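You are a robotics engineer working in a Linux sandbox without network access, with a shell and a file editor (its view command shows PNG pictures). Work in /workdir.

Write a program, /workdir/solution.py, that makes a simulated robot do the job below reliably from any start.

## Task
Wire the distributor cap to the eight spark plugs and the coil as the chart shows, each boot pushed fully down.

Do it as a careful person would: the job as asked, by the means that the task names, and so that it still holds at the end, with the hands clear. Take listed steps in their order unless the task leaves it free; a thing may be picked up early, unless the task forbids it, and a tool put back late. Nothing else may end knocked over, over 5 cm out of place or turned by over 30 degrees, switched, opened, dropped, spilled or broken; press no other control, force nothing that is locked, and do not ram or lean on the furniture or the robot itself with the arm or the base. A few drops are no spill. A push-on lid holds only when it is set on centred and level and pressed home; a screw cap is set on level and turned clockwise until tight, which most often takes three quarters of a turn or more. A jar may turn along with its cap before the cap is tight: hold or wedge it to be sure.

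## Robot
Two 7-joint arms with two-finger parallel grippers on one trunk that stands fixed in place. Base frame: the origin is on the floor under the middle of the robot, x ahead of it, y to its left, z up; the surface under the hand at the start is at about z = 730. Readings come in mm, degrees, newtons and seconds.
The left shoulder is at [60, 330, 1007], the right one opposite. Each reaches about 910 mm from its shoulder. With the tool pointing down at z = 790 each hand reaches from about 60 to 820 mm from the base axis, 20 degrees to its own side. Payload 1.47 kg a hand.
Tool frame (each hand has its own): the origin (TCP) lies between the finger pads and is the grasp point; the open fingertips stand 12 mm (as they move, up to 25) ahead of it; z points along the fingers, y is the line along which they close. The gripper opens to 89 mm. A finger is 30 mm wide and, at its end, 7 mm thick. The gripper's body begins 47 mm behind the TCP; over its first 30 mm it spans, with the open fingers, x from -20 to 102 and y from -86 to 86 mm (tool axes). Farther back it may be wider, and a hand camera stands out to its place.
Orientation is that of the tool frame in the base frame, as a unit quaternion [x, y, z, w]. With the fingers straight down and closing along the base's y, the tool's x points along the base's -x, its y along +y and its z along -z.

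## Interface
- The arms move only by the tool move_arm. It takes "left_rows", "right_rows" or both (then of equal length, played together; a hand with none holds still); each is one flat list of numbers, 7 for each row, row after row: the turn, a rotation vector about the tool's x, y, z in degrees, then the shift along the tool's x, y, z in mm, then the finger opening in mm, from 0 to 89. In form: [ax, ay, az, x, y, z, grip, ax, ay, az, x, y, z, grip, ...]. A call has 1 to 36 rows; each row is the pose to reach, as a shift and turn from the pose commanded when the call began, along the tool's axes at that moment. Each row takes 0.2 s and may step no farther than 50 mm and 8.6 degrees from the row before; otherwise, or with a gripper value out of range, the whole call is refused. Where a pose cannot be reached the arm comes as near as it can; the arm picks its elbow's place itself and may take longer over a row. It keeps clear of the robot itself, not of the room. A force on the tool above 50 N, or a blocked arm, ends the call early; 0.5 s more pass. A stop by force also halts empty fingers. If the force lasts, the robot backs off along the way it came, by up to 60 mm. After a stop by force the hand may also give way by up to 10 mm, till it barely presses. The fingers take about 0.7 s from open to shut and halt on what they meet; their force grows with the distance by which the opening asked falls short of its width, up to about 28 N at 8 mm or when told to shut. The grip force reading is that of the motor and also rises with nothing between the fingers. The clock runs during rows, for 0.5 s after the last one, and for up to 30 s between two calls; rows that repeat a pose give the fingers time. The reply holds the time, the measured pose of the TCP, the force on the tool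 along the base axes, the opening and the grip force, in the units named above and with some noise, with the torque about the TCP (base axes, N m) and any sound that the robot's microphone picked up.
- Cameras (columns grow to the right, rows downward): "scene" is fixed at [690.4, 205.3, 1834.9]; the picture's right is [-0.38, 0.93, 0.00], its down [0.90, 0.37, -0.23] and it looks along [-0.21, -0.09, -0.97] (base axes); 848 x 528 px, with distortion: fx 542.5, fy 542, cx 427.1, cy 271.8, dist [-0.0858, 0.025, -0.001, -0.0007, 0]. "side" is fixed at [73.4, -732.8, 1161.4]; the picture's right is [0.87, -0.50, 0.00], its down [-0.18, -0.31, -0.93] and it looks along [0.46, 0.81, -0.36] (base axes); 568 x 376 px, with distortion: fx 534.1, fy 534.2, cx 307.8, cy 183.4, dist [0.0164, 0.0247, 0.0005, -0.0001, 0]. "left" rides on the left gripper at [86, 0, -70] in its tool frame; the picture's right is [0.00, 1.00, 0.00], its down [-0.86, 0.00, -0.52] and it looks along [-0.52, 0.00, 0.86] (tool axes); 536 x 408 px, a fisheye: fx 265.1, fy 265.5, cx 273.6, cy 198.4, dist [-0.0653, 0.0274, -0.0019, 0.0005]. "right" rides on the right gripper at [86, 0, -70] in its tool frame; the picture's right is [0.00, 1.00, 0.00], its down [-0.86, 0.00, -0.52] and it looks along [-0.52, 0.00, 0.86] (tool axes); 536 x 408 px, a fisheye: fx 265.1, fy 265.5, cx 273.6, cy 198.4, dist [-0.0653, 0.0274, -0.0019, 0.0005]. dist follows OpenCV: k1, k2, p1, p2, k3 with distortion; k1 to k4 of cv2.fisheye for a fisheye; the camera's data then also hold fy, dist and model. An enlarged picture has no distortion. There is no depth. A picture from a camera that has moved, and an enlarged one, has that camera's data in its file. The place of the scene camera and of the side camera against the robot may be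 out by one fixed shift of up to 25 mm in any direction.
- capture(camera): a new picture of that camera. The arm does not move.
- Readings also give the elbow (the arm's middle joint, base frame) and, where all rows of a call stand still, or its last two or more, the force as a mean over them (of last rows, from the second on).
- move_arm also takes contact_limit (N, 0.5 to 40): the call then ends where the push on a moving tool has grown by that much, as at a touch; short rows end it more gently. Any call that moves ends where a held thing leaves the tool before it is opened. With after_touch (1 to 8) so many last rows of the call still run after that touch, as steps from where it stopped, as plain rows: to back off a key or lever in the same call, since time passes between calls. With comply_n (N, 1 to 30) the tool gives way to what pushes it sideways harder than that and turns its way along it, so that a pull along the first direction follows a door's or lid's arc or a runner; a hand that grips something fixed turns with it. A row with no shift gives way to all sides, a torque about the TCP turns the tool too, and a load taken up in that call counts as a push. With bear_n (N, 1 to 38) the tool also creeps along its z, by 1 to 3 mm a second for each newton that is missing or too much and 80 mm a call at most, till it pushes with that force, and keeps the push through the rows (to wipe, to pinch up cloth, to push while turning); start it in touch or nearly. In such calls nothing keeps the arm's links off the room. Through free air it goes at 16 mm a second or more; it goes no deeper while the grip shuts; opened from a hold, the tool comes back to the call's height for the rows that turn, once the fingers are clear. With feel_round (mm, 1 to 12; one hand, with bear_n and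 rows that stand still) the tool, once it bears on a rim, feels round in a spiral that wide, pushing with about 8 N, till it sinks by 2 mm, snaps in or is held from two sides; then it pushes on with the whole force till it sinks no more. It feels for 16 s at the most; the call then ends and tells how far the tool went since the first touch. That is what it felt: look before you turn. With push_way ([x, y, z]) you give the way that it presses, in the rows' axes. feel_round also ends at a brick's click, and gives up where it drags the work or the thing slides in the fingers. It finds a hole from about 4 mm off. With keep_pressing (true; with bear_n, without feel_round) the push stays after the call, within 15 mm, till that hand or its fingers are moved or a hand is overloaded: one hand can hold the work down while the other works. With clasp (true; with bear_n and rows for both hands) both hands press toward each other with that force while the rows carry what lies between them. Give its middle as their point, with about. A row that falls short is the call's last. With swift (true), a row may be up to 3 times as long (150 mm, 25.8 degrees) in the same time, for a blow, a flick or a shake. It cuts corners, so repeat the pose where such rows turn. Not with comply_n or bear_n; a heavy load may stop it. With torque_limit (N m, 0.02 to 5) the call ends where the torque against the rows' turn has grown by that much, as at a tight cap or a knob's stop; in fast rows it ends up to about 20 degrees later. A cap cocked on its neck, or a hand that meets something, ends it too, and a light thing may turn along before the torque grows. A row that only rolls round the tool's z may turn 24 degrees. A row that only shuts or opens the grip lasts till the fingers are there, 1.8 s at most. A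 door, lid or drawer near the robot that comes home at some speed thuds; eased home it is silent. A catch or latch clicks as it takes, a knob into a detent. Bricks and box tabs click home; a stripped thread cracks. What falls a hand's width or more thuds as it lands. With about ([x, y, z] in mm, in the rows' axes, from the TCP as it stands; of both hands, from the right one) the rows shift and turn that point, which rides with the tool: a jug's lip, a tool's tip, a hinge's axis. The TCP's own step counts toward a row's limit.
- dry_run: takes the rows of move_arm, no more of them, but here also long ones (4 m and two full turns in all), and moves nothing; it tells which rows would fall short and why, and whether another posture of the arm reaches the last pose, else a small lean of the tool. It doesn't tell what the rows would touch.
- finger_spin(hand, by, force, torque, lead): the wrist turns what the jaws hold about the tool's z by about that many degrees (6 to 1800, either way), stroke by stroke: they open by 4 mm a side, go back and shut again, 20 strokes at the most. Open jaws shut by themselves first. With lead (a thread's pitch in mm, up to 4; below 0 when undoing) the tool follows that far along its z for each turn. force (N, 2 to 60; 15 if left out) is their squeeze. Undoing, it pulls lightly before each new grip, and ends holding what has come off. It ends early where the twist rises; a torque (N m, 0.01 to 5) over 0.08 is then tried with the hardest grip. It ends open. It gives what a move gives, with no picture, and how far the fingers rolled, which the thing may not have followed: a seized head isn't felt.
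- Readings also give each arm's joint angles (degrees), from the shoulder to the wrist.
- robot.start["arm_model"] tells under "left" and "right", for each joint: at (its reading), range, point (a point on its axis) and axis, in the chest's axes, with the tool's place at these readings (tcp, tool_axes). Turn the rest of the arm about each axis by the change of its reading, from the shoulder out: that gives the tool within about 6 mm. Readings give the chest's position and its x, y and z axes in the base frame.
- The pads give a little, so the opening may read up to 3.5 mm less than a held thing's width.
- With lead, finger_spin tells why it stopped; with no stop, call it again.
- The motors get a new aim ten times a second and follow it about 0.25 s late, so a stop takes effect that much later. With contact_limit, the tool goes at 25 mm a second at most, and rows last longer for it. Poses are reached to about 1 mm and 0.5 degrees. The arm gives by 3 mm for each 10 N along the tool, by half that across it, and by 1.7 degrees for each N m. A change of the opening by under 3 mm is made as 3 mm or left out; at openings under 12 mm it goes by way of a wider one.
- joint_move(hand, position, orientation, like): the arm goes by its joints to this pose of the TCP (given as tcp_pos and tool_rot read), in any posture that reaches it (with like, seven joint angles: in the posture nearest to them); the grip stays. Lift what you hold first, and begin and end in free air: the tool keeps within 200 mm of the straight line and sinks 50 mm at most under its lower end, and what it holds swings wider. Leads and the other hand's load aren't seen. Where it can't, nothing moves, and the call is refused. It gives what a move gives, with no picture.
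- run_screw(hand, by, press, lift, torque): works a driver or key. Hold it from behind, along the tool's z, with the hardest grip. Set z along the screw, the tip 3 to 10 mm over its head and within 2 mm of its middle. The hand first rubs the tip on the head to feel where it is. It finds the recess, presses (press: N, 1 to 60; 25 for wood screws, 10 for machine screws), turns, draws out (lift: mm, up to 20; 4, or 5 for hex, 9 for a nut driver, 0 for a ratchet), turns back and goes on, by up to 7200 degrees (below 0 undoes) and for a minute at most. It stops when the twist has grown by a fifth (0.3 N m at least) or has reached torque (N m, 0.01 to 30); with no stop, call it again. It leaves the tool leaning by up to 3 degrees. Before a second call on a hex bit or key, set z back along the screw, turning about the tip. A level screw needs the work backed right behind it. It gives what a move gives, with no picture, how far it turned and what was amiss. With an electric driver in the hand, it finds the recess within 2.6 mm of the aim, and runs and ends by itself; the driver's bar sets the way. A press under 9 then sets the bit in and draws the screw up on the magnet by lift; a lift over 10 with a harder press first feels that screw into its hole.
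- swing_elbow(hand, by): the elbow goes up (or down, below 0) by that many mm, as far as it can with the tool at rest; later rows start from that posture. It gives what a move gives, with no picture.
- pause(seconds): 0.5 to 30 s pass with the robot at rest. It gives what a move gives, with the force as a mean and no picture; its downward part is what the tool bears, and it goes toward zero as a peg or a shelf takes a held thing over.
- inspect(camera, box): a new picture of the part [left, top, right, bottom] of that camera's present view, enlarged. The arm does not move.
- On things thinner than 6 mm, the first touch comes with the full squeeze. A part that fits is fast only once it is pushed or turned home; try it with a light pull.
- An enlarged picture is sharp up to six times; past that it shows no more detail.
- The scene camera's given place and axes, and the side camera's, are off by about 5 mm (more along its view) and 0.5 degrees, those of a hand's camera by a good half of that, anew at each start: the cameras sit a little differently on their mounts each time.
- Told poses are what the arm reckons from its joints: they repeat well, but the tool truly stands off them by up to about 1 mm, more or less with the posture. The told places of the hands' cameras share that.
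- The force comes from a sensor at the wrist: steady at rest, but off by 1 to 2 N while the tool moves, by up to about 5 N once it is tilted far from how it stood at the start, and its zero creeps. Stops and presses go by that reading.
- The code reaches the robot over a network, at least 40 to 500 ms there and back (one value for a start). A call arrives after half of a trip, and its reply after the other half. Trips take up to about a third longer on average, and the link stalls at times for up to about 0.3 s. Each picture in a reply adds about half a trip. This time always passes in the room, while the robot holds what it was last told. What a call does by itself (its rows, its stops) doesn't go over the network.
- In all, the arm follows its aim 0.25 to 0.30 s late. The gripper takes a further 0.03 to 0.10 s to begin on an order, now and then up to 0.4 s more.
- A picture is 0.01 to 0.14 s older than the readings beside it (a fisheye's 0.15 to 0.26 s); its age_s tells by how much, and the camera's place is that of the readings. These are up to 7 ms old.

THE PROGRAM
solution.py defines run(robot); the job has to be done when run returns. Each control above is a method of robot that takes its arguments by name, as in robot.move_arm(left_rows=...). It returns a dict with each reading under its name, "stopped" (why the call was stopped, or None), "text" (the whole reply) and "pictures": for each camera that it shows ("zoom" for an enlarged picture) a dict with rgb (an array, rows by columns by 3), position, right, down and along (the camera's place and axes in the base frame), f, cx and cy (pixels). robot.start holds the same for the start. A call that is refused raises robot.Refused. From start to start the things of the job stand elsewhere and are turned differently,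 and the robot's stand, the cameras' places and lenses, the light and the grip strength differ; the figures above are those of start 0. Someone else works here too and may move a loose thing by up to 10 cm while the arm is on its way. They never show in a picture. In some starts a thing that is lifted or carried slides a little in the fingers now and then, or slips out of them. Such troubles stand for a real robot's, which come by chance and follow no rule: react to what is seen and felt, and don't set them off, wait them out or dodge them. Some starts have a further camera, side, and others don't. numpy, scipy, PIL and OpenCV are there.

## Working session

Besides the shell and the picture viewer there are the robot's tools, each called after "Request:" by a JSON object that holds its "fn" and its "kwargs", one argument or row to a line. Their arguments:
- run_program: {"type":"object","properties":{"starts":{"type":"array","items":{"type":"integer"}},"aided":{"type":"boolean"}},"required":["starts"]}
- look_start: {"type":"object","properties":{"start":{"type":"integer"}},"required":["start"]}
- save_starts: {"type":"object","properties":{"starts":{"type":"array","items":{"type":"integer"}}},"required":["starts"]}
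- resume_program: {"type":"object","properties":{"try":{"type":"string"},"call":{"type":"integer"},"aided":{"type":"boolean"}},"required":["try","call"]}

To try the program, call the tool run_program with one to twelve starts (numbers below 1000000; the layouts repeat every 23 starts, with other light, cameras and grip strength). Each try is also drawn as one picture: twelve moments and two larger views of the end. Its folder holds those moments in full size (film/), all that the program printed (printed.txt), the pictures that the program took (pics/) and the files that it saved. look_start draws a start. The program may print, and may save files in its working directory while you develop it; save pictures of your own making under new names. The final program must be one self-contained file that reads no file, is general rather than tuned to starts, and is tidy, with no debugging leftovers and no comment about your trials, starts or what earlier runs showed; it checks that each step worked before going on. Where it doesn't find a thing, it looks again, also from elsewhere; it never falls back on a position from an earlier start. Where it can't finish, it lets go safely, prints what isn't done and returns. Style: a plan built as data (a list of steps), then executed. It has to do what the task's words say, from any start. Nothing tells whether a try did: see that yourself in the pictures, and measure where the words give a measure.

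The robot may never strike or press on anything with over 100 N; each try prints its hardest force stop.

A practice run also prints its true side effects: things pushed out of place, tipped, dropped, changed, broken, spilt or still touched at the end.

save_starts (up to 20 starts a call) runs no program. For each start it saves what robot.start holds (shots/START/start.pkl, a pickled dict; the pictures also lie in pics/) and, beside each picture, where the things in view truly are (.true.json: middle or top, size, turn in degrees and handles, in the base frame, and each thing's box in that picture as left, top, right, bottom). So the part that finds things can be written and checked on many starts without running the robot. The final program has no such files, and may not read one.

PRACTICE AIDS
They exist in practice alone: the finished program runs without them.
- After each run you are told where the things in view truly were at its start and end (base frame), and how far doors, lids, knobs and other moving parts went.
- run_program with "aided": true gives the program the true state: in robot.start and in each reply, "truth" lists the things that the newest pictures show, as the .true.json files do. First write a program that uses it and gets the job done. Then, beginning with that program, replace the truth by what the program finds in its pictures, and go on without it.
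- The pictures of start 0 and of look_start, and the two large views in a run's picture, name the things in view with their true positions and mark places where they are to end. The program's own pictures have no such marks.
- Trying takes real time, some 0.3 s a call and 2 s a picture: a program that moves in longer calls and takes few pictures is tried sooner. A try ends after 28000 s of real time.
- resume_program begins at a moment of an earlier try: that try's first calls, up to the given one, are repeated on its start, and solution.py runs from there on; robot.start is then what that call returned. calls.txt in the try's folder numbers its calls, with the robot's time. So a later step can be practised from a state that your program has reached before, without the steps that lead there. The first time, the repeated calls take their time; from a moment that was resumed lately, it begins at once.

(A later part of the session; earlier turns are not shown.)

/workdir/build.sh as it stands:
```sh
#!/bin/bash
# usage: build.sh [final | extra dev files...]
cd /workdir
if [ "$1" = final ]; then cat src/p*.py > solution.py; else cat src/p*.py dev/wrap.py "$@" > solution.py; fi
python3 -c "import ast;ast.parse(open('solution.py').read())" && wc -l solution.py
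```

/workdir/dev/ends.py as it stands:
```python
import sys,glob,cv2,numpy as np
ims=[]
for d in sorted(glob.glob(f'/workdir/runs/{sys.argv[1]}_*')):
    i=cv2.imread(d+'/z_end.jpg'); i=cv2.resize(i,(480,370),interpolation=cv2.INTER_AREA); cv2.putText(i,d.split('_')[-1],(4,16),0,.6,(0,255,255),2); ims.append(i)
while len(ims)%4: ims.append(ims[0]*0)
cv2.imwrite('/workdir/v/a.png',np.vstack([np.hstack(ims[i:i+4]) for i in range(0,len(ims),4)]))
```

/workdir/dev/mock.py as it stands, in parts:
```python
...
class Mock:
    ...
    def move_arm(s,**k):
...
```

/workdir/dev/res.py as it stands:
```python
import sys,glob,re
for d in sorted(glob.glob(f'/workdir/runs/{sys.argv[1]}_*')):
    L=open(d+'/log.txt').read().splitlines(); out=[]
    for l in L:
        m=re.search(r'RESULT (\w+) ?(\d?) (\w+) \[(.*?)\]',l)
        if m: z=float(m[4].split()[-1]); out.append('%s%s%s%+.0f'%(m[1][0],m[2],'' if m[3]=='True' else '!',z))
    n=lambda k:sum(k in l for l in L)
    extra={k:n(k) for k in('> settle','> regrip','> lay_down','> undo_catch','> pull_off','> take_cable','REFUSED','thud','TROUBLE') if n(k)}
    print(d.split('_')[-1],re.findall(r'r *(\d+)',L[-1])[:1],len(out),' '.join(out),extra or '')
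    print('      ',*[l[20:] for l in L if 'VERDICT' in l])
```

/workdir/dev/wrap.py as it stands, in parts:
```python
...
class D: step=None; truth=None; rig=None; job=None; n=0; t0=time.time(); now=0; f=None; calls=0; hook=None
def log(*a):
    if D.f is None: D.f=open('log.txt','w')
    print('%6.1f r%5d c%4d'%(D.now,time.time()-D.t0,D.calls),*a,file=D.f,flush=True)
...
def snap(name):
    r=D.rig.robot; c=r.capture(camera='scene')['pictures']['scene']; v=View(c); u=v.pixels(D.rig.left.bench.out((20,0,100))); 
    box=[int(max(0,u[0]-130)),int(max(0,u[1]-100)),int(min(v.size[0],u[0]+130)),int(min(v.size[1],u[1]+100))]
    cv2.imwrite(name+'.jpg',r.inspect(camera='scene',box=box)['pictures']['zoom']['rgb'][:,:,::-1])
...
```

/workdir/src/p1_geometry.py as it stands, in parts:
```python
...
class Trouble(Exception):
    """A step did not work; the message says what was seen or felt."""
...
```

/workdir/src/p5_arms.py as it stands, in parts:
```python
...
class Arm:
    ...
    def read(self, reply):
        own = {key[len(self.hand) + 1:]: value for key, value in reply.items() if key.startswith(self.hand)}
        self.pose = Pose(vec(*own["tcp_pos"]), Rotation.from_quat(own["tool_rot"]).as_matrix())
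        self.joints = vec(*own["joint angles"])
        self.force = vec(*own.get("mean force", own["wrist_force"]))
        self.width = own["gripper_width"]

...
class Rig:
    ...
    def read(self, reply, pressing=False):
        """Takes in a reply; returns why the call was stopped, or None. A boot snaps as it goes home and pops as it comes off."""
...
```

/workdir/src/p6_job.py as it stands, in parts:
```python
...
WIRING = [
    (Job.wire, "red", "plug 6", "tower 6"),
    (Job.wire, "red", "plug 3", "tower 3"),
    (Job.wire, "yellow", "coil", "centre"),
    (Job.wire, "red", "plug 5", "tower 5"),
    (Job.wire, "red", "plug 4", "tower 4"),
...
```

```bash
cd /workdir; python3 dev/res.py 016; grep -n "TROUBLE" runs/016_*/log.txt | sed 's/runs.016_//; s/.log.txt//' | cut -c1-170; python3 dev/ends.py 016
```

```text
start23 ['3917'] 18 t6+0 p6+0 t3+2 p3+1 c-0 c+1 t5+0 p5+0 t4+2 p4+1 t7+0 p7+1 t8+2 p8+1 t1+0 p1-2 t2-0 p2+1 {'> regrip': 4, 'TROUBLE': 2}
       VERDICT 10 t1-0 p1+1 t4-0 p4+1 t6-0 p6+1 t5-0 p5+1 t7-0 p7+1
start26 ['3940'] 18 t6+3 p6+1 t3+1 p3+1 c+1 c+0 t5+0 p5+1 t4+1 p4+1 t7+1 p7+1 t8+1 p8+2 t1+1 p1+1 t2+1 p2+1 
       VERDICT 10 t1-0 p1+1 t8-0 p8+1 t5-0 p5+1 t7+1 p7+1 t2-0 p2+1
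start27 ['3992'] 18 t6+1 p6+1 t3+0 p3+1 c+2 c-0 t5+1 p5+2 t4+0 p4+0 t7+1 p7+1 t8+1 p8+1 t1+0 p1+1 t2+0 p2+1 {'> regrip': 1}
       VERDICT 10 t1-0 p1+1 t4-0 p4+1 t5+1 p5+1 t7+1 p7+1 t2-0 p2+1
start29 ['3659'] 18 t6-0 p6+0 t3+0 p3+1 c+1 c-0 t5+0 p5+3 t4+1 p4-0 t7+0 p7+1 t8+3 p8-1 t1+1 p1+2 t2-1 p2+0 {'> regrip': 1}
       VERDICT 10 t1-0 p1+1 t8+1 p8+1 t4-0 p4+1 t3-0 p3+1 t5-0 p5+1
start30 ['3880'] 18 t6+0 p6+1 t3+0 p3+1 c+2 c+0 t5+0 p5+0 t4+0 p4+1 t7+1 p7+0 t8+1 p8+1 t1+1 p1+1 t2+0 p2+0 {'> regrip': 1}
       VERDICT 10 t1-0 p1+1 t8-0 p8+1 t6-0 p6+1 t5-0 p5+1 t7-0 p7+1
start31 ['3732'] 18 t6+1 p6+2 t3+1 p3+1 c+2 c+2 t5+1 p5+0 t4+3 p4+1 t7+1 p7+2 t8+0 p8+1 t1+3 p1+2 t2+1 p2+2 {'> settle': 1, '> regrip': 2}
       VERDICT 10 t1+0 p1+1 t8+0 p8+1 t3+0 p3+1 t7+1 p7+1 t2+0 p2+1
start32 ['3552'] 18 t6+2 p6+1 t3+1 p3+2 c+1 c+0 t5-2 p5+1 t4+2 p4+2 t7+1 p7+1 t8-1 p8+1 t1+2 p1+1 t2+2 p2+2 {'> regrip': 1}
       VERDICT 10 t1+1 p1+1 t8-0 p8+1 t4-0 p4+1 t3-0 p3+1 t7+1 p7+1
start33 ['3777'] 18 t6+1 p6-0 t3+1 p3+0 c+1 c-0 t5+0 p5+1 t4+0 p4+0 t7+1 p7+1 t8+1 p8+1 t1+1 p1+4 t2+0 p2+1 {'> regrip': 6, '> lay_down': 1, '> take_cable': 1}
       VERDICT 10 t1-0 p1+1 t4-0 p4+1 t5-0 p5+1 t7-0 p7+1 t2-0 p2+1
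start34 ['3877'] 18 t6+2 p6+2 t3+2 p3+1 c+2 c+1 t5+2 p5+2 t4+2 p4+2 t7+1 p7+2 t8+1 p8+2 t1+1 p1+1 t2+1 p2+1 {'> settle': 1, '> regrip': 4}
       VERDICT 10 t1+0 p1+1 t4+0 p4+1 t6+0 p6+1 t5+0 p5+1 t7+1 p7+1
start35 ['3679'] 18 t6+1 p6+0 t3+0 p3+1 c+1 c+0 t5+1 p5+1 t4+0 p4+0 t7+0 p7+0 t8+1 p8+1 t1+1 p1+0 t2-3 p2+0 {'> regrip': 1}
       VERDICT 10 t1-0 p1+1 t8-0 p8+1 t4-0 p4+1 t3-0 p3+1 t7-0 p7+1
start36 ['3791'] 18 t6+1 p6-2 t3-0 p3+0 c+1 c-1 t5-2 p5+1 t4-0 p4+0 t7+0 p7-0 t8+0 p8+0 t1+2 p1+2 t2+2 p2-0 {'> settle': 1, '> regrip': 4, '> undo_catch': 1, 'TROUBLE': 2}
       VERDICT 10 t1+1 p1+1 t4-0 p4+1 t5-0 p5+1 t7-0 p7+1 t2+1 p2+1
start42 ['4221'] 19 t6+1 p6+1 t3+1 p3+0 c-0 c+1 t5+1 p5+1 t4-1 p4+1 t7+0 p7-0 t8+1 p8+1 t1-0 p1+0 t2-0 t2-1 p2+2 {'> pull_off': 1, 'TROUBLE': 3}
       VERDICT 10 t1-0 p1+1 t4-0 p4+1 t5+1 p5+1 t7-0 p7+1 t2-0 p2+1
start23:442: 393.1 r 1040 c 233 TROUBLE in carry the lead has slipped in the left hand
start23:443: 393.1 r 1040 c 233 TROUBLE in fit_inner the lead has slipped in the left hand
start36:586: 464.5 r 1307 c 314 TROUBLE in check_grip the boot for tower 5 sits 4 mm off in the fingers
start36:587: 464.5 r 1307 c 314 TROUBLE in catch the boot for tower 5 sits 4 mm off in the fingers
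start42:1448:1315.8 r 3848 c 746 TROUBLE in centre the lead has slipped in the right hand
start42:1449:1315.8 r 3848 c 746 TROUBLE in enter the lead has slipped in the right hand
start42:1450:1315.8 r 3848 c 746 TROUBLE in fit the lead has slipped in the right hand
```

View /workdir/v/a.png

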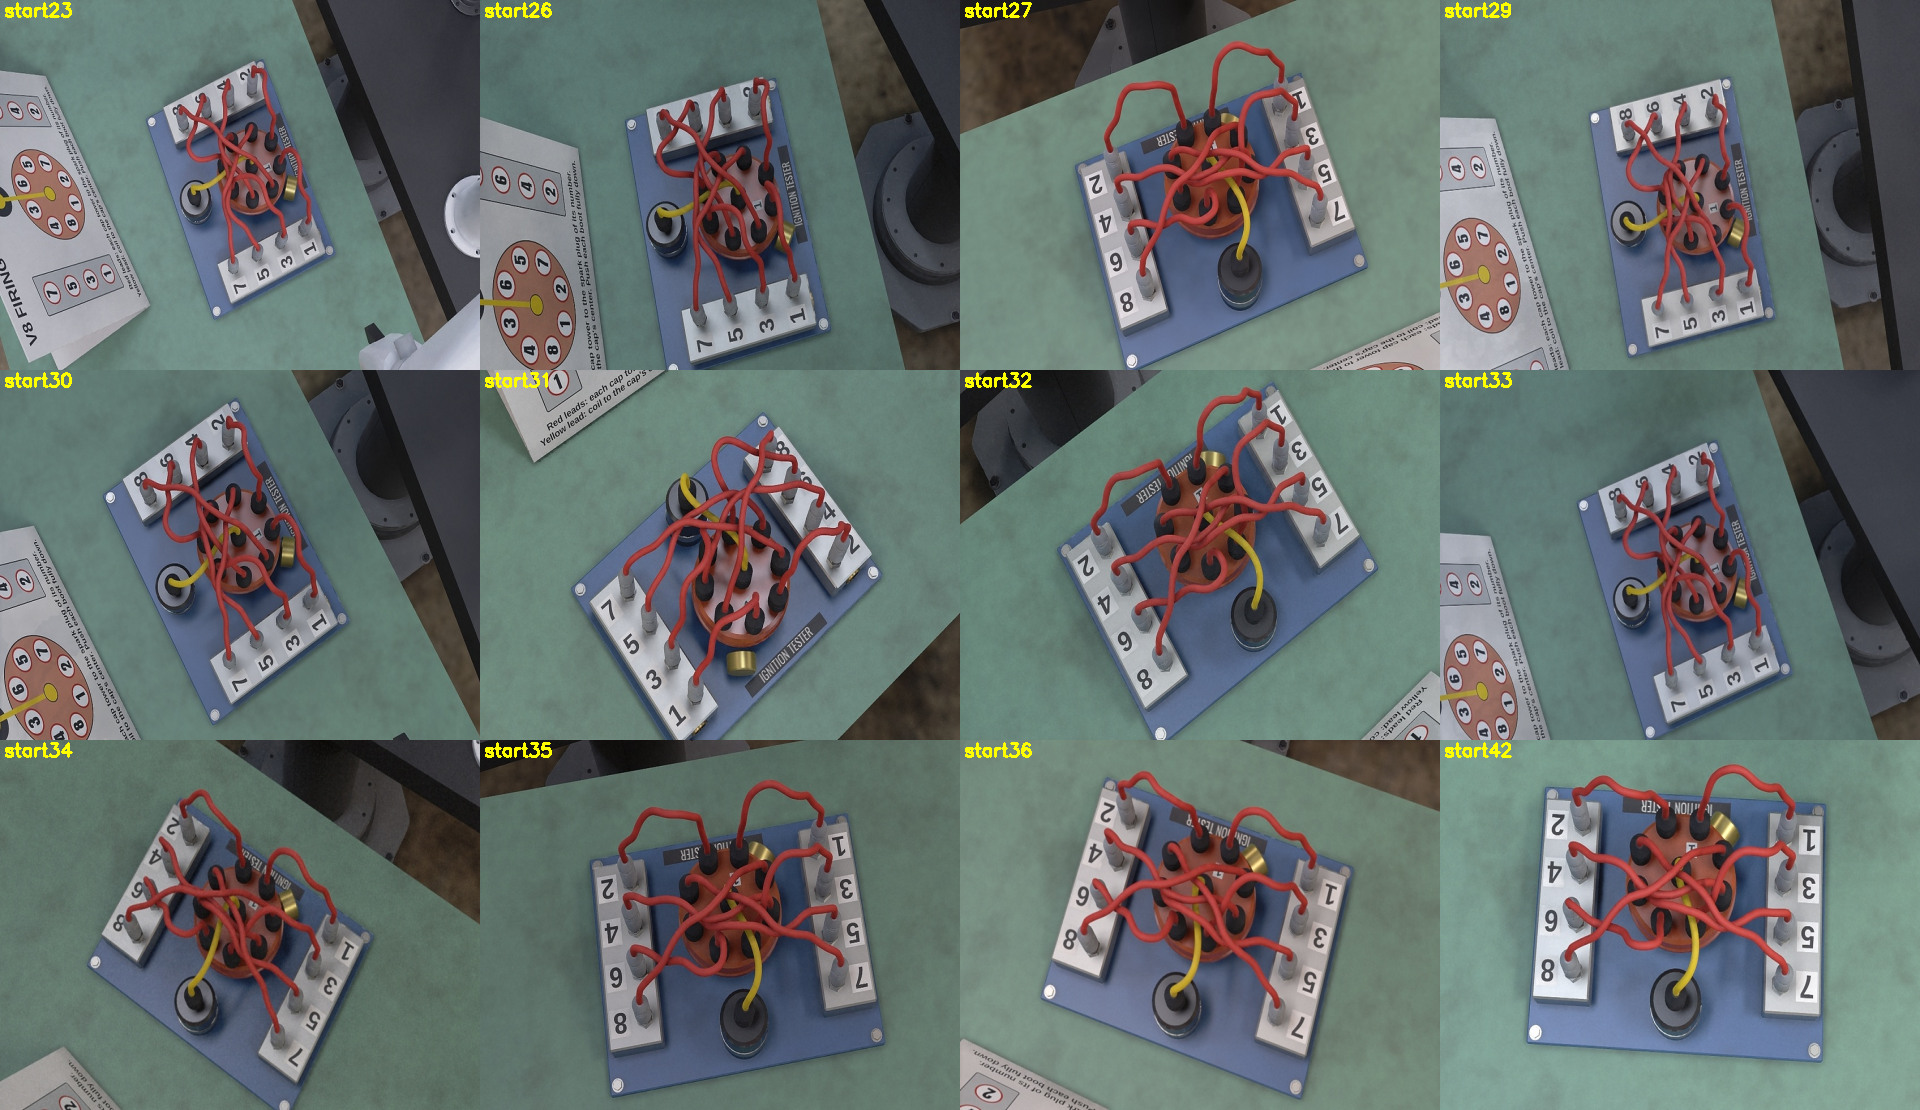

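```bash
cd /workdir && cat > dev/inj.py <<'E'
# ================= DEV: open the fingers at chosen moments, to try the recoveries
_SC=dict(A=('hang',1,'outer'),B=('hang',2,'outer'),C=('watch',2,'outer'),C2=('watch',1,'outer'),D=('carry',1,'outer'),E=('carry',2,'outer'),F=('centre',1,'outer'),G=('enter',1,'inner'),H=('centre',2,'inner'),I=('leave',3,'outer'),J=('centre',7,'outer'))
class I: plan=None; count={}
def _hook(name,k):
    if name not in('move_arm','joint_move') or not D.step: return
    if I.plan is None:
        rng=np.random.default_rng(int(D.rig.robot.start['left_tcp_pos'][0]*10)); names=[w[2] for w in WIRING]
        I.plan={names[i]:str(s) for i,s in zip(rng.choice(9,2,replace=False),[rng.choice(['A','B','C','C2']),rng.choice(list('DEFGHIJ'))])}; log('INJPLAN',I.plan)
    sc=I.plan.get(D.step[1])
    if not sc: return
    fn,nth,which=_SC[sc]
    if fn in [f.name for f in traceback.extract_stack()]:
        I.count[D.step]=I.count.get(D.step,0)+1
        arm=getattr(D.job.leads[D.step[1]],which).arm
        if I.count[D.step]>=nth and arm.held:
            del I.plan[D.step[1]]; r=D.rig.robot._r
            a=r.move_arm(**{arm.hand+'_rows':[0,0,0,0,0,0,34]*5}); b=r.move_arm(**{arm.hand+'_rows':[0]*7}); D.calls+=2
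            log('INJECT',sc,D.step,b[arm.hand+'_gripper_width'],[l for l in a['text'].splitlines() if l.startswith('heard')]); snap('z_inj%d'%D.calls)
            for h in D.rig.arms: h.aim=h.pose
            D.rig.read(b); raise Trouble('injected, still held')
D.hook=_hook
E
./build.sh dev/inj.py
```

```text
1912 solution.py
```

Request:
{"fn": "run_program", "kwargs": {
  "starts": [46,47,48,51,52,55,57,60,61,63,66,68],
  "aided": true
}}

```text
start 46: the program ran to its end; ended at 1368 s after 836 calls; force stops 0; side effects: none; picture: runs/017_start46/film.png
truly, at the start (base frame, mm): red plug lead middle [536.0, 310.0, 735.0]; long grey boot middle [378.0, 302.0, 739.0], turned -87.0 degrees; short black boot middle [686.0, 318.0, 741.0], turned -87.0 degrees; red plug lead middle [448.0, -106.0, 735.0]; long grey boot middle [290.0, -101.0, 739.0], turned -92.0 degrees; short black boot middle [598.0, -111.0, 741.0], turned -92.0 degrees; red plug lead middle [569.0, 389.0, 737.0]; long grey boot middle [419.0, 340.0, 739.0], turned -75.0 degrees; short black boot middle [712.0, 436.0, 741.0], turned -69.0 degrees; red plug lead middle [451.0, -169.0, 735.0]; long grey boot middle [293.0, -158.0, 739.0], turned -94.0 degrees; short black boot middle [601.0, -179.0, 741.0], turned -94.0 degrees; red plug lead middle [472.0, 397.0, 735.0]; long grey boot middle [315.0, 416.0, 739.0], turned -92.0 degrees; short black boot middle [617.0, 361.0, 741.0], turned -109.0 degrees; red plug lead middle [517.0, -237.0, 735.0]
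truly, at the end (base frame, mm): red plug lead middle [466.0, 129.0, 891.0]; long grey boot middle [511.0, 213.0, 819.0], turned -180.0 degrees; short black boot middle [404.0, 54.0, 829.0], turned -177.0 degrees; red plug lead middle [459.0, 64.0, 893.0]; long grey boot middle [507.0, -18.0, 819.0], turned -1.0 degrees; short black boot middle [405.0, 145.0, 829.0], turned 13.0 degrees; red plug lead middle [468.0, 133.0, 892.0]; long grey boot middle [465.0, 215.0, 819.0], turned -148.0 degrees; short black boot middle [441.0, 54.0, 829.0], turned 159.0 degrees; red plug lead middle [485.0, 45.0, 896.0]; long grey boot middle [461.0, -17.0, 819.0], turned -4.0 degrees; short black boot middle [468.0, 80.0, 829.0], turned -7.0 degrees; red plug lead middle [393.0, 169.0, 903.0]; long grey boot middle [373.0, 217.0, 820.0], turned -103.0 degrees; short black boot middle [379.0, 119.0, 829.0], turned 160.0 degrees; red plug lead middle [376.0, 28.0, 905.0]
catch: the lead has slipped in the left hand
pick: the left arm finds no free way
fit_inner: the lead has slipped in the right hand
undo_catch: the lead has slipped in the right hand
All nine leads are fitted.

start 47: the program ran to its end; ended at 2387 s after 1235 calls; force stops 0; side effects: none; picture: runs/017_start47/film.png
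truly, at the start (base frame, mm): red plug lead middle [563.0, 257.0, 735.0]; long grey boot middle [404.0, 265.0, 739.0], turned -93.0 degrees; short black boot middle [713.0, 249.0, 741.0], turned -93.0 degrees; red plug lead middle [506.0, -186.0, 735.0]; long grey boot middle [349.0, -160.0, 740.0], turned -101.0 degrees; short black boot middle [655.0, -194.0, 741.0], turned -88.0 degrees; red plug lead middle [631.0, 314.0, 735.0]; long grey boot middle [475.0, 284.0, 739.0], turned -79.0 degrees; short black boot middle [778.0, 342.0, 741.0], turned -79.0 degrees; red plug lead middle [490.0, -182.0, 742.0]; long grey boot middle [357.0, -119.0, 741.0], turned -138.0 degrees; short black boot middle [631.0, -159.0, 742.0], turned -68.0 degrees; red plug lead middle [566.0, 355.0, 735.0]; long grey boot middle [407.0, 358.0, 739.0], turned -91.0 degrees; short black boot middle [716.0, 352.0, 741.0], turned -91.0 degrees; red plug lead middle [552.0, -282.0, 735.0]
truly, at the end (base frame, mm): red plug lead middle [544.0, 69.0, 892.0]; long grey boot middle [597.0, 148.0, 819.0], turned 174.0 degrees; short black boot middle [484.0, -7.0, 829.0], turned -179.0 degrees; red plug lead middle [454.0, -23.0, 906.0]; long grey boot middle [446.0, -76.0, 819.0], turned 4.0 degrees; short black boot middle [459.0, 21.0, 829.0], turned 11.0 degrees; red plug lead middle [460.0, 102.0, 906.0]; long grey boot middle [460.0, 155.0, 819.0], turned 174.0 degrees; short black boot middle [461.0, 58.0, 829.0], turned -177.0 degrees; red plug lead middle [538.0, 0.0, 893.0]; long grey boot middle [584.0, -84.0, 819.0], turned -30.0 degrees; short black boot middle [489.0, 83.0, 829.0], turned 14.0 degrees; red plug lead middle [550.0, 65.0, 894.0]; long grey boot middle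 [551.0, 150.0, 819.0], turned -147.0 degrees; short black boot middle [521.0, -9.0, 829.0], turned 179.0 degrees; red plug lead middle [519.0, 0.0, 895.0]
fit_inner: the lead has slipped in the right hand
undo_catch: the left arm did not arrive: it fell short
undo_catch: the left arm did not arrive: it fell short
catch: the left arm finds no free way
catch: the left arm finds no free way
catch: the left arm finds no free way
catch: the left arm finds no free way
catch: the left arm finds no free way
catch: the left arm finds no free way
catch: the left arm finds no free way
catch: the lead has slipped in the left hand
catch: the left arm finds no free way
catch: the left arm finds no free way
catch: the hanging boot does not show clearly
catch: the left arm finds no free way
catch: the left arm finds no free way
catch: the left arm finds no free way
catch: the left arm finds no free way
catch: the left arm finds no free way
catch: the left arm finds no free way
catch: the left arm finds no free way
Not done: centre to coil

start 48: the program ran to its end; ended at 1313 s after 826 calls; force stops 0; side effects: none; picture: runs/017_start48/film.png
truly, at the start (base frame, mm): red plug lead middle [564.0, 188.0, 770.0]; long grey boot middle [422.0, 166.0, 784.0], turned -104.0 degrees; short black boot middle [663.0, 286.0, 743.0], turned -36.0 degrees; red plug lead middle [613.0, -273.0, 746.0]; long grey boot middle [466.0, -220.0, 739.0], turned 68.0 degrees; short black boot middle [759.0, -279.0, 743.0], turned 84.0 degrees; red plug lead middle [473.0, 160.0, 785.0]; long grey boot middle [328.0, 184.0, 752.0], turned -122.0 degrees; short black boot middle [613.0, 157.0, 750.0], turned -74.0 degrees; red plug lead middle [540.0, -229.0, 735.0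]; long grey boot middle [386.0, -256.0, 739.0], turned -88.0 degrees; short black boot middle [676.0, -168.0, 741.0], turned -58.0 degrees; red plug lead middle [461.0, 283.0, 735.0]; long grey boot middle [307.0, 242.0, 739.0], turned -75.0 degrees; short black boot middle [606.0, 322.0, 741.0], turned -75.0 degrees; red plug lead middle [507.0, -306.0, 736.0]
truly, at the end (base frame, mm): red plug lead middle [411.0, 75.0, 906.0]; long grey boot middle [401.0, 126.0, 819.0], turned 178.0 degrees; short black boot middle [419.0, 30.0, 829.0], turned -155.0 degrees; red plug lead middle [493.0, -18.0, 891.0]; long grey boot middle [473.0, -100.0, 819.0], turned -100.0 degrees; short black boot middle [479.0, 63.0, 829.0], turned 98.0 degrees; red plug lead middle [510.0, 98.0, 877.0]; long grey boot middle [447.0, 131.0, 819.0], turned -177.0 degrees; short black boot middle [509.0, 40.0, 829.0], turned -162.0 degrees; red plug lead middle [426.0, -51.0, 906.0]; long grey boot middle [427.0, -105.0, 819.0], turned 14.0 degrees; short black boot middle [423.0, -8.0, 829.0], turned 22.0 degrees; red plug lead middle [506.0, 53.0, 892.0]; long grey boot middle [538.0, 141.0, 819.0], turned -177.0 degrees; short black boot middle [453.0, -31.0, 830.0], turned -167.0 degrees; red plug lead middle [506.0, -16.0, 893.0]
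catch: the lead has slipped in the right hand
fit_inner: the lead has slipped in the left hand
All nine leads are fitted.

start 51: the program ran to its end; ended at 1449 s after 1001 calls; force stops 0; side effects: none; picture: runs/017_start51/film.png
truly, at the start (base frame, mm): red plug lead middle [540.0, 365.0, 735.0]; long grey boot middle [383.0, 343.0, 739.0], turned -82.0 degrees; short black boot middle [689.0, 385.0, 741.0], turned -82.0 degrees; red plug lead middle [593.0, -33.0, 735.0]; long grey boot middle [435.0, -21.0, 739.0], turned -94.0 degrees; short black boot middle [743.0, -45.0, 741.0], turned -94.0 degrees; red plug lead middle [482.0, 416.0, 735.0]; long grey boot middle [324.0, 408.0, 739.0], turned -87.0 degrees; short black boot middle [633.0, 424.0, 741.0], turned -87.0 degrees; red plug lead middle [612.0, -111.0, 735.0]; long grey boot middle [455.0, -89.0, 739.0], turned -96.0 degrees; short black boot middle [758.0, -146.0, 741.0], turned -108.0 degrees; red plug lead middle [568.0, 510.0, 735.0]; long grey boot middle [410.0, 493.0, 739.0], turned -84.0 degrees; short black boot middle [717.0, 527.0, 741.0], turned -84.0 degrees; red plug lead middle [567.0, -138.0, 735.0]
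truly, at the end (base frame, mm): red plug lead middle [432.0, 229.0, 906.0]; long grey boot middle [426.0, 280.0, 819.0], turned -174.0 degrees; short black boot middle [438.0, 183.0, 829.0], turned 179.0 degrees; red plug lead middle [454.0, 100.0, 903.0]; long grey boot middle [438.0, 48.0, 819.0], turned -60.0 degrees; short black boot middle [440.0, 145.0, 829.0], turned 32.0 degrees; red plug lead middle [525.0, 198.0, 894.0]; long grey boot middle [518.0, 284.0, 819.0], turned 179.0 degrees; short black boot middle [505.0, 122.0, 830.0], turned -172.0 degrees; red plug lead middle [520.0, 132.0, 893.0]; long grey boot middle [576.0, 55.0, 819.0], turned 3.0 degrees; short black boot middle [463.0, 210.0, 829.0], turned 16.0 degrees; red plug lead middle [520.0, 202.0, 892.0]; long grey boot middle [564.0, 286.0, 819.0], turned -179.0 degrees; short black boot middle [468.0, 120.0, 829.0], turned -174.0 degrees; red plug lead middle [504.0, 132.0, 894.0]
fit_inner: injected, still held
fit_inner: the lead has slipped in the right hand
catch: the lead has slipped in the right hand
All nine leads are fitted.

start 52: the program ran to its end; ended at 1377 s after 885 calls; force stops 1, the hardest at 50 N; side effects: none; picture: runs/017_start52/film.png
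truly, at the start (base frame, mm): red plug lead middle [481.0, 247.0, 735.0]; long grey boot middle [327.0, 207.0, 739.0], turned -75.0 degrees; short black boot middle [626.0, 285.0, 741.0], turned -76.0 degrees; red plug lead middle [521.0, -139.0, 735.0]; long grey boot middle [366.0, -173.0, 739.0], turned -78.0 degrees; short black boot middle [668.0, -107.0, 741.0], turned -78.0 degrees; red plug lead middle [461.0, 325.0, 735.0]; long grey boot middle [303.0, 314.0, 739.0], turned -86.0 degrees; short black boot middle [611.0, 334.0, 741.0], turned -86.0 degrees; red plug lead middle [610.0, -283.0, 741.0]; long grey boot middle [453.0, -308.0, 740.0], turned 103.0 degrees; short black boot middle [760.0, -283.0, 742.0], turned 83.0 degrees; red plug lead middle [532.0, 378.0, 737.0]; long grey boot middle [380.0, 421.0, 746.0], turned -114.0 degrees; short black boot middle [679.0, 351.0, 741.0], turned -97.0 degrees; red plug lead middle [494.0, -244.0, 735.0]
truly, at the end (base frame, mm): red plug lead middle [419.0, 105.0, 906.0]; long grey boot middle [412.0, 157.0, 819.0], turned -178.0 degrees; short black boot middle [427.0, 61.0, 829.0], turned -171.0 degrees; red plug lead middle [495.0, 14.0, 893.0]; long grey boot middle [477.0, -70.0, 819.0], turned 3.0 degrees; short black boot middle [488.0, 93.0, 829.0], turned 0.0 degrees; red plug lead middle [479.0, 114.0, 902.0]; long grey boot middle [457.0, 161.0, 819.0], turned -177.0 degrees; short black boot middle [517.0, 69.0, 829.0], turned 170.0 degrees; red plug lead middle [511.0, 14.0, 893.0]; long grey boot middle [569.0, -62.0, 819.0], turned 154.0 degrees; short black boot middle [451.0, 89.0, 829.0], turned -153.0 degrees; red plug lead middle [514.0, 80.0, 894.0]; long grey boot middle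 [503.0, 165.0, 819.0], turned -160.0 degrees; short black boot middle [496.0, 3.0, 829.0], turned 177.0 degrees; red plug lead middle [542.0, -4.0, 897.0]
leave: the lead has slipped in the left hand
catch: the lead has slipped in the left hand
All nine leads are fitted.

start 55: the program ran to its end; ended at 1423 s after 833 calls; force stops 0; side effects: none; picture: runs/017_start55/film.png
truly, at the start (base frame, mm): red plug lead middle [525.0, 181.0, 735.0]; long grey boot middle [366.0, 182.0, 739.0], turned -91.0 degrees; short black boot middle [675.0, 179.0, 741.0], turned -91.0 degrees; red plug lead middle [483.0, -188.0, 735.0]; long grey boot middle [328.0, -159.0, 739.0], turned -105.0 degrees; short black boot middle [633.0, -197.0, 741.0], turned -90.0 degrees; red plug lead middle [550.0, 255.0, 735.0]; long grey boot middle [392.0, 270.0, 739.0], turned -95.0 degrees; short black boot middle [700.0, 241.0, 741.0], turned -95.0 degrees; red plug lead middle [527.0, -272.0, 735.0]; long grey boot middle [370.0, -251.0, 739.0], turned -98.0 degrees; short black boot middle [676.0, -292.0, 741.0], turned -98.0 degrees; red plug lead middle [646.0, 290.0, 735.0]; long grey boot middle [488.0, 292.0, 739.0], turned -91.0 degrees; short black boot middle [797.0, 288.0, 741.0], turned -91.0 degrees; red plug lead middle [608.0, -330.0, 735.0]
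truly, at the end (base frame, mm): red plug lead middle [467.0, 67.0, 904.0]; long grey boot middle [456.0, 118.0, 819.0], turned -113.0 degrees; short black boot middle [453.0, 21.0, 829.0], turned 144.0 degrees; red plug lead middle [550.0, -60.0, 898.0]; long grey boot middle [525.0, -121.0, 819.0], turned -7.0 degrees; short black boot middle [540.0, -25.0, 829.0], turned -8.0 degrees; red plug lead middle [540.0, 23.0, 895.0]; long grey boot middle [547.0, 110.0, 819.0], turned 174.0 degrees; short black boot middle [511.0, -49.0, 830.0], turned 180.0 degrees; red plug lead middle [527.0, -41.0, 893.0]; long grey boot middle [571.0, -125.0, 819.0], turned -9.0 degrees; short black boot middle [482.0, 45.0, 829.0], turned -11.0 degrees; red plug lead middle [538.0, 29.0, 893.0]; long grey boot middle [593.0, 105.0, 819.0], turned 172.0 degrees; short black boot middle [474.0, -45.0, 830.0], turned -180.0 degrees; red plug lead middle [444.0, -59.0, 906.0]
fit_inner: the lead has slipped in the right hand
catch: the lead has slipped in the left hand
All nine leads are fitted.

start 57: the program ran to its end; ended at 1903 s after 1064 calls; force stops 1, the hardest at 60 N; side effects: none; picture: runs/017_start57/film.png
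truly, at the start (base frame, mm): red plug lead middle [503.0, 276.0, 735.0]; long grey boot middle [345.0, 284.0, 739.0], turned -93.0 degrees; short black boot middle [653.0, 267.0, 741.0], turned -93.0 degrees; red plug lead middle [515.0, -136.0, 735.0]; long grey boot middle [356.0, -139.0, 739.0], turned -89.0 degrees; short black boot middle [665.0, -133.0, 741.0], turned -89.0 degrees; red plug lead middle [508.0, 329.0, 735.0]; long grey boot middle [351.0, 348.0, 739.0], turned -97.0 degrees; short black boot middle [657.0, 310.0, 741.0], turned -97.0 degrees; red plug lead middle [582.0, -229.0, 739.0]; long grey boot middle [433.0, -283.0, 752.0], turned 113.0 degrees; short black boot middle [725.0, -183.0, 743.0], turned 106.0 degrees; red plug lead middle [575.0, 405.0, 735.0]; long grey boot middle [416.0, 400.0, 739.0], turned -88.0 degrees; short black boot middle [725.0, 409.0, 741.0], turned -88.0 degrees; red plug lead middle [450.0, -224.0, 735.0]
truly, at the end (base frame, mm): red plug lead middle [457.0, 10.0, 895.0]; long grey boot middle [422.0, -32.0, 819.0], turned -76.0 degrees; short black boot middle [433.0, 64.0, 829.0], turned 21.0 degrees; red plug lead middle [503.0, -13.0, 894.0]; long grey boot middle [514.0, -36.0, 819.0], turned -3.0 degrees; short black boot middle [523.0, 60.0, 829.0], turned -8.0 degrees; red plug lead middle [491.0, 144.0, 903.0]; long grey boot middle [477.0, 198.0, 819.0], turned 176.0 degrees; short black boot middle [524.0, 98.0, 829.0], turned 163.0 degrees; red plug lead middle [490.0, 45.0, 894.0]; long grey boot middle [468.0, -35.0, 819.0], turned -178.0 degrees; short black boot middle [499.0, 126.0, 829.0], turned 168.0 degrees; red plug lead middle [517.0, 113.0, 892.0]; long grey boot middle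 [569.0, 194.0, 819.0], turned 176.0 degrees; short black boot middle [458.0, 37.0, 829.0], turned -176.0 degrees; red plug lead middle [511.0, 48.0, 892.0]
fit: injected, still held
fit: the lead has slipped in the left hand
catch: the left arm did not arrive: it fell short
catch: the hanging boot does not show clearly
catch: the hanging boot does not show clearly
catch: the hanging boot does not show clearly
fit: the left arm did not arrive: it fell short
catch: the lead has slipped in the right hand
pick: the right arm did not arrive: it fell short
retreat: the lead has slipped in the right hand
All nine leads are fitted.

start 60: the program ran to its end; ended at 2373 s after 1232 calls; force stops 0; side effects: none; picture: runs/017_start60/film.png
truly, at the start (base frame, mm): red plug lead middle [490.0, 170.0, 735.0]; long grey boot middle [332.0, 160.0, 739.0], turned -86.0 degrees; short black boot middle [640.0, 180.0, 741.0], turned -86.0 degrees; red plug lead middle [516.0, -207.0, 735.0]; long grey boot middle [357.0, -206.0, 739.0], turned -90.0 degrees; short black boot middle [666.0, -208.0, 741.0], turned -90.0 degrees; red plug lead middle [478.0, 253.0, 735.0]; long grey boot middle [319.0, 256.0, 739.0], turned -91.0 degrees; short black boot middle [628.0, 250.0, 741.0], turned -91.0 degrees; red plug lead middle [487.0, -269.0, 735.0]; long grey boot middle [329.0, -274.0, 739.0], turned -88.0 degrees; short black boot middle [638.0, -264.0, 741.0], turned -88.0 degrees; red plug lead middle [462.0, 294.0, 735.0]; long grey boot middle [303.0, 292.0, 739.0], turned -90.0 degrees; short black boot middle [612.0, 295.0, 741.0], turned -90.0 degrees; red plug lead middle [581.0, -376.0, 735.0]
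truly, at the end (base frame, mm): red plug lead middle [497.0, 19.0, 892.0]; long grey boot middle [540.0, 103.0, 819.0], turned -180.0 degrees; short black boot middle [444.0, -64.0, 829.0], turned -172.0 degrees; red plug lead middle [484.0, -51.0, 893.0]; long grey boot middle [461.0, -134.0, 819.0], turned 0.0 degrees; short black boot middle [477.0, 29.0, 829.0], turned -1.0 degrees; red plug lead middle [503.0, 15.0, 894.0]; long grey boot middle [494.0, 101.0, 819.0], turned -178.0 degrees; short black boot middle [483.0, -61.0, 830.0], turned -172.0 degrees; red plug lead middle [424.0, -82.0, 906.0]; long grey boot middle [415.0, -136.0, 819.0], turned 0.0 degrees; short black boot middle [417.0, -38.0, 830.0], turned 18.0 degrees; red plug lead middle [409.0, 45.0, 906.0]; long grey boot middle [402.0, 96.0, 819.0], turned -176.0 degrees; short black boot middle [414.0, -1.0, 829.0], turned -173.0 degrees; red plug lead middle [493.0, -56.0, 892.0]
leave: the lead has slipped in the right hand
undo_catch: the left arm did not arrive: it fell short
catch: the hanging boot does not show clearly
catch: the hanging boot does not show clearly
catch: the hanging boot does not show clearly
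catch: the hanging boot does not show clearly
catch: the left arm finds no free way
catch: the left arm finds no free way
catch: the left arm finds no free way
catch: the left arm finds no free way
pick: the left fingers met something on their way
catch: the lead has slipped in the right hand
pick: the right arm finds no free way
pick: the right arm finds no free way
catch: the hanging boot does not show clearly
catch: the hanging boot does not show clearly
catch: the hanging boot does not show clearly
catch: the hanging boot does not show clearly
catch: the hanging boot does not show clearly
catch: the hanging boot does not show clearly
catch: the hanging boot does not show clearly
catch: the hanging boot does not show clearly
Not done: centre to coil

start 61: the program ran to its end; ended at 1387 s after 823 calls; force stops 0; side effects: none; picture: runs/017_start61/film.png
truly, at the start (base frame, mm): red plug lead middle [630.0, 216.0, 736.0]; long grey boot middle [474.0, 196.0, 740.0], turned -76.0 degrees; short black boot middle [778.0, 201.0, 741.0], turned -103.0 degrees; red plug lead middle [504.0, -192.0, 735.0]; long grey boot middle [346.0, -179.0, 739.0], turned -95.0 degrees; short black boot middle [654.0, -205.0, 741.0], turned -95.0 degrees; red plug lead middle [513.0, 207.0, 735.0]; long grey boot middle [361.0, 252.0, 739.0], turned -105.0 degrees; short black boot middle [659.0, 169.0, 741.0], turned -101.0 degrees; red plug lead middle [560.0, -297.0, 735.0]; long grey boot middle [404.0, -271.0, 739.0], turned -99.0 degrees; short black boot middle [709.0, -322.0, 741.0], turned -100.0 degrees; red plug lead middle [668.0, 331.0, 735.0]; long grey boot middle [510.0, 319.0, 739.0], turned -86.0 degrees; short black boot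 middle [818.0, 343.0, 741.0], turned -86.0 degrees; red plug lead middle [541.0, -399.0, 735.0]
truly, at the end (base frame, mm): red plug lead middle [449.0, 62.0, 906.0]; long grey boot middle [446.0, 115.0, 819.0], turned -175.0 degrees; short black boot middle [447.0, 18.0, 830.0], turned 178.0 degrees; red plug lead middle [522.0, -42.0, 893.0]; long grey boot middle [568.0, -125.0, 819.0], turned -5.0 degrees; short black boot middle [475.0, 42.0, 829.0], turned -11.0 degrees; red plug lead middle [532.0, 27.0, 892.0]; long grey boot middle [584.0, 106.0, 819.0], turned 173.0 degrees; short black boot middle [469.0, -48.0, 830.0], turned -179.0 degrees; red plug lead middle [440.0, -62.0, 906.0]; long grey boot middle [431.0, -116.0, 819.0], turned 5.0 degrees; short black boot middle [444.0, -20.0, 830.0], turned 10.0 degrees; red plug lead middle [535.0, 23.0, 893.0]; long grey boot middle [538.0, 109.0, 819.0], turned 174.0 degrees; short black boot middle [506.0, -50.0, 829.0], turned -178.0 degrees; red plug lead middle [507.0, -41.0, 894.0]
fit_inner: the lead has slipped in the right hand
catch: the lead has slipped in the right hand
All nine leads are fitted.

start 63: the program ran to its end; ended at 2623 s after 1492 calls; force stops 0; side effects: w lead b on the floor; picture: runs/017_start63/film.png
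truly, at the start (base frame, mm): red plug lead middle [605.0, 298.0, 735.0]; long grey boot middle [449.0, 328.0, 739.0], turned -101.0 degrees; short black boot middle [753.0, 271.0, 741.0], turned -101.0 degrees; red plug lead middle [526.0, -102.0, 735.0]; long grey boot middle [374.0, -55.0, 739.0], turned -107.0 degrees; short black boot middle [669.0, -147.0, 741.0], turned -107.0 degrees; red plug lead middle [667.0, 365.0, 735.0]; long grey boot middle [515.0, 411.0, 739.0], turned -107.0 degrees; short black boot middle [811.0, 321.0, 741.0], turned -107.0 degrees; red plug lead middle [521.0, -159.0, 735.0]; long grey boot middle [368.0, -115.0, 739.0], turned -106.0 degrees; short black boot middle [665.0, -201.0, 741.0], turned -106.0 degrees; red plug lead middle [630.0, 422.0, 735.0]; long grey boot middle [479.0, 473.0, 739.0], turned -109.0 degrees; short black boot middle [772.0, 373.0, 741.0], turned -109.0 degrees; red plug lead middle [534.0, -223.0, 735.0]
truly, at the end (base frame, mm): red plug lead middle [496.0, 197.0, 905.0]; long grey boot middle [506.0, 239.0, 819.0], turned 148.0 degrees; short black boot middle [488.0, 144.0, 829.0], turned 170.0 degrees; red plug lead middle [552.0, 70.0, 893.0]; long grey boot middle [580.0, -20.0, 819.0], turned -16.0 degrees; short black boot middle [520.0, 162.0, 830.0], turned -10.0 degrees; red plug lead middle [576.0, 132.0, 894.0]; long grey boot middle [595.0, 216.0, 819.0], turned 165.0 degrees; short black boot middle [533.0, 65.0, 829.0], turned 170.0 degrees; red plug lead middle [238.0, -198.0, 22.0]; long grey boot middle [165.0, -70.0, 57.0], turned -142.0 degrees; short black boot middle [292.0, -334.0, 12.0], turned -162.0 degrees; red plug lead middle [559.0, 175.0, 904.0]; long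 grey boot middle [550.0, 228.0, 819.0], turned 167.0 degrees; short black boot middle [575.0, 120.0, 829.0], turned 150.0 degrees; red plug lead middle [572.0, 47.0, 897.0]
catch: the lead has slipped in the right hand
fit_inner: the lead has slipped in the left hand
pick: no red lead lies within reach
pick: no red lead lies within reach
pick: no red lead lies within reach
pick: no red lead lies within reach
pick: no red lead lies within reach
pick: no red lead lies within reach
pick: no red lead lies within reach
pick: no red lead lies within reach
pick: no red lead lies within reach
pick: no red lead lies within reach
pick: no red lead lies within reach
pick: no red lead lies within reach
pick: no red lead lies within reach
pick: no red lead lies within reach
pick: no red lead lies within reach
pick: no red lead lies within reach
pick: no red lead lies within reach
pick: no red lead lies within reach
pick: no red lead lies within reach
pick: no red lead lies within reach
Not done: tower 2 to plug 2

start 66: the program ran to its end; ended at 1467 s after 844 calls; force stops 0; side effects: none; picture: runs/017_start66/film.png
truly, at the start (base frame, mm): red plug lead middle [559.0, 246.0, 735.0]; long grey boot middle [402.0, 273.0, 739.0], turned -100.0 degrees; short black boot middle [707.0, 220.0, 741.0], turned -100.0 degrees; red plug lead middle [494.0, -162.0, 735.0]; long grey boot middle [344.0, -117.0, 739.0], turned -115.0 degrees; short black boot middle [643.0, -179.0, 741.0], turned -93.0 degrees; red plug lead middle [565.0, 321.0, 735.0]; long grey boot middle [406.0, 329.0, 739.0], turned -93.0 degrees; short black boot middle [715.0, 313.0, 741.0], turned -93.0 degrees; red plug lead middle [472.0, -196.0, 735.0]; long grey boot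 middle [313.0, -192.0, 739.0], turned -91.0 degrees; short black boot middle [622.0, -200.0, 741.0], turned -93.0 degrees; red plug lead middle [652.0, 380.0, 735.0]; long grey boot middle [493.0, 381.0, 739.0], turned -90.0 degrees; short black boot middle [802.0, 379.0, 741.0], turned -90.0 degrees; red plug lead middle [568.0, -233.0, 735.0]
truly, at the end (base frame, mm): red plug lead middle [439.0, 140.0, 906.0]; long grey boot middle [444.0, 192.0, 819.0], turned 168.0 degrees; short black boot middle [436.0, 95.0, 829.0], turned 176.0 degrees; red plug lead middle [509.0, 28.0, 893.0]; long grey boot middle [545.0, -58.0, 819.0], turned -11.0 degrees; short black boot middle [467.0, 117.0, 829.0], turned -14.0 degrees; red plug lead middle [527.0, 92.0, 893.0]; long grey boot middle [535.0, 178.0, 819.0], turned 169.0 degrees; short black boot middle [490.0, 22.0, 829.0], turned 176.0 degrees; red plug lead middle [492.0, 30.0, 894.0]; long grey boot middle [455.0, -44.0, 819.0], turned -12.0 degrees; short black boot middle [504.0, 111.0, 830.0], turned -15.0 degrees; red plug lead middle [524.0, 95.0, 892.0]; long grey boot middle [581.0, 171.0, 819.0], turned -158.0 degrees; short black boot middle [453.0, 28.0, 829.0], turned 169.0 degrees; red plug lead middle [421.0, 4.0, 905.0]
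catch: the lead has slipped in the left hand
fit_inner: the lead has slipped in the right hand
All nine leads are fitted.

start 68: the program ran to its end; ended at 1358 s after 917 calls; force stops 0; side effects: none; picture: runs/017_start68/film.png
truly, at the start (base frame, mm): red plug lead middle [533.0, 256.0, 735.0]; long grey boot middle [375.0, 242.0, 739.0], turned -85.0 degrees; short black boot middle [683.0, 269.0, 741.0], turned -85.0 degrees; red plug lead middle [577.0, -139.0, 735.0]; long grey boot middle [419.0, -148.0, 739.0], turned -87.0 degrees; short black boot middle [727.0, -131.0, 741.0], turned -87.0 degrees; red plug lead middle [579.0, 324.0, 735.0]; long grey boot middle [423.0, 295.0, 739.0], turned -79.0 degrees; short black boot middle [727.0, 352.0, 741.0], turned -79.0 degrees; red plug lead middle [666.0, -203.0, 735.0]; long grey boot middle [507.0, -196.0, 739.0], turned -93.0 degrees; short black boot middle [816.0, -210.0, 741.0], turned -93.0 degrees; red plug lead middle [582.0, 438.0, 735.0]; long grey boot middle [442.0, 364.0, 739.0], turned -62.0 degrees; short black boot middle [713.0, 512.0, 741.0], turned -59.0 degrees; red plug lead middle [682.0, -257.0, 735.0]
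truly, at the end (base frame, mm): red plug lead middle [569.0, 103.0, 892.0]; long grey boot middle [605.0, 190.0, 819.0], turned -175.0 degrees; short black boot middle [524.0, 16.0, 829.0], turned -167.0 degrees; red plug lead middle [559.0, 26.0, 893.0]; long grey boot middle [546.0, -53.0, 819.0], turned 7.0 degrees; short black boot middle [548.0, 111.0, 829.0], turned 5.0 degrees; red plug lead middle [484.0, 120.0, 907.0]; long grey boot middle [468.0, 170.0, 819.0], turned -175.0 degrees; short black boot middle [490.0, 76.0, 831.0], turned -168.0 degrees; red plug lead middle [498.0, -5.0, 906.0]; long grey boot middle [501.0, -59.0, 819.0], turned 17.0 degrees; short black boot middle [494.0, 38.0, 829.0], turned 24.0 degrees; red plug lead middle [575.0, 100.0, 893.0]; long grey boot middle [559.0, 184.0, 819.0], turned -174.0 degrees; short black boot middle [561.0, 21.0, 829.0], turned -165.0 degrees; red plug lead middle [572.0, 30.0, 892.0]
fit_inner: the lead has slipped in the left hand
leave: the lead has slipped in the right hand
catch: the lead has slipped in the right hand
All nine leads are fitted.
```

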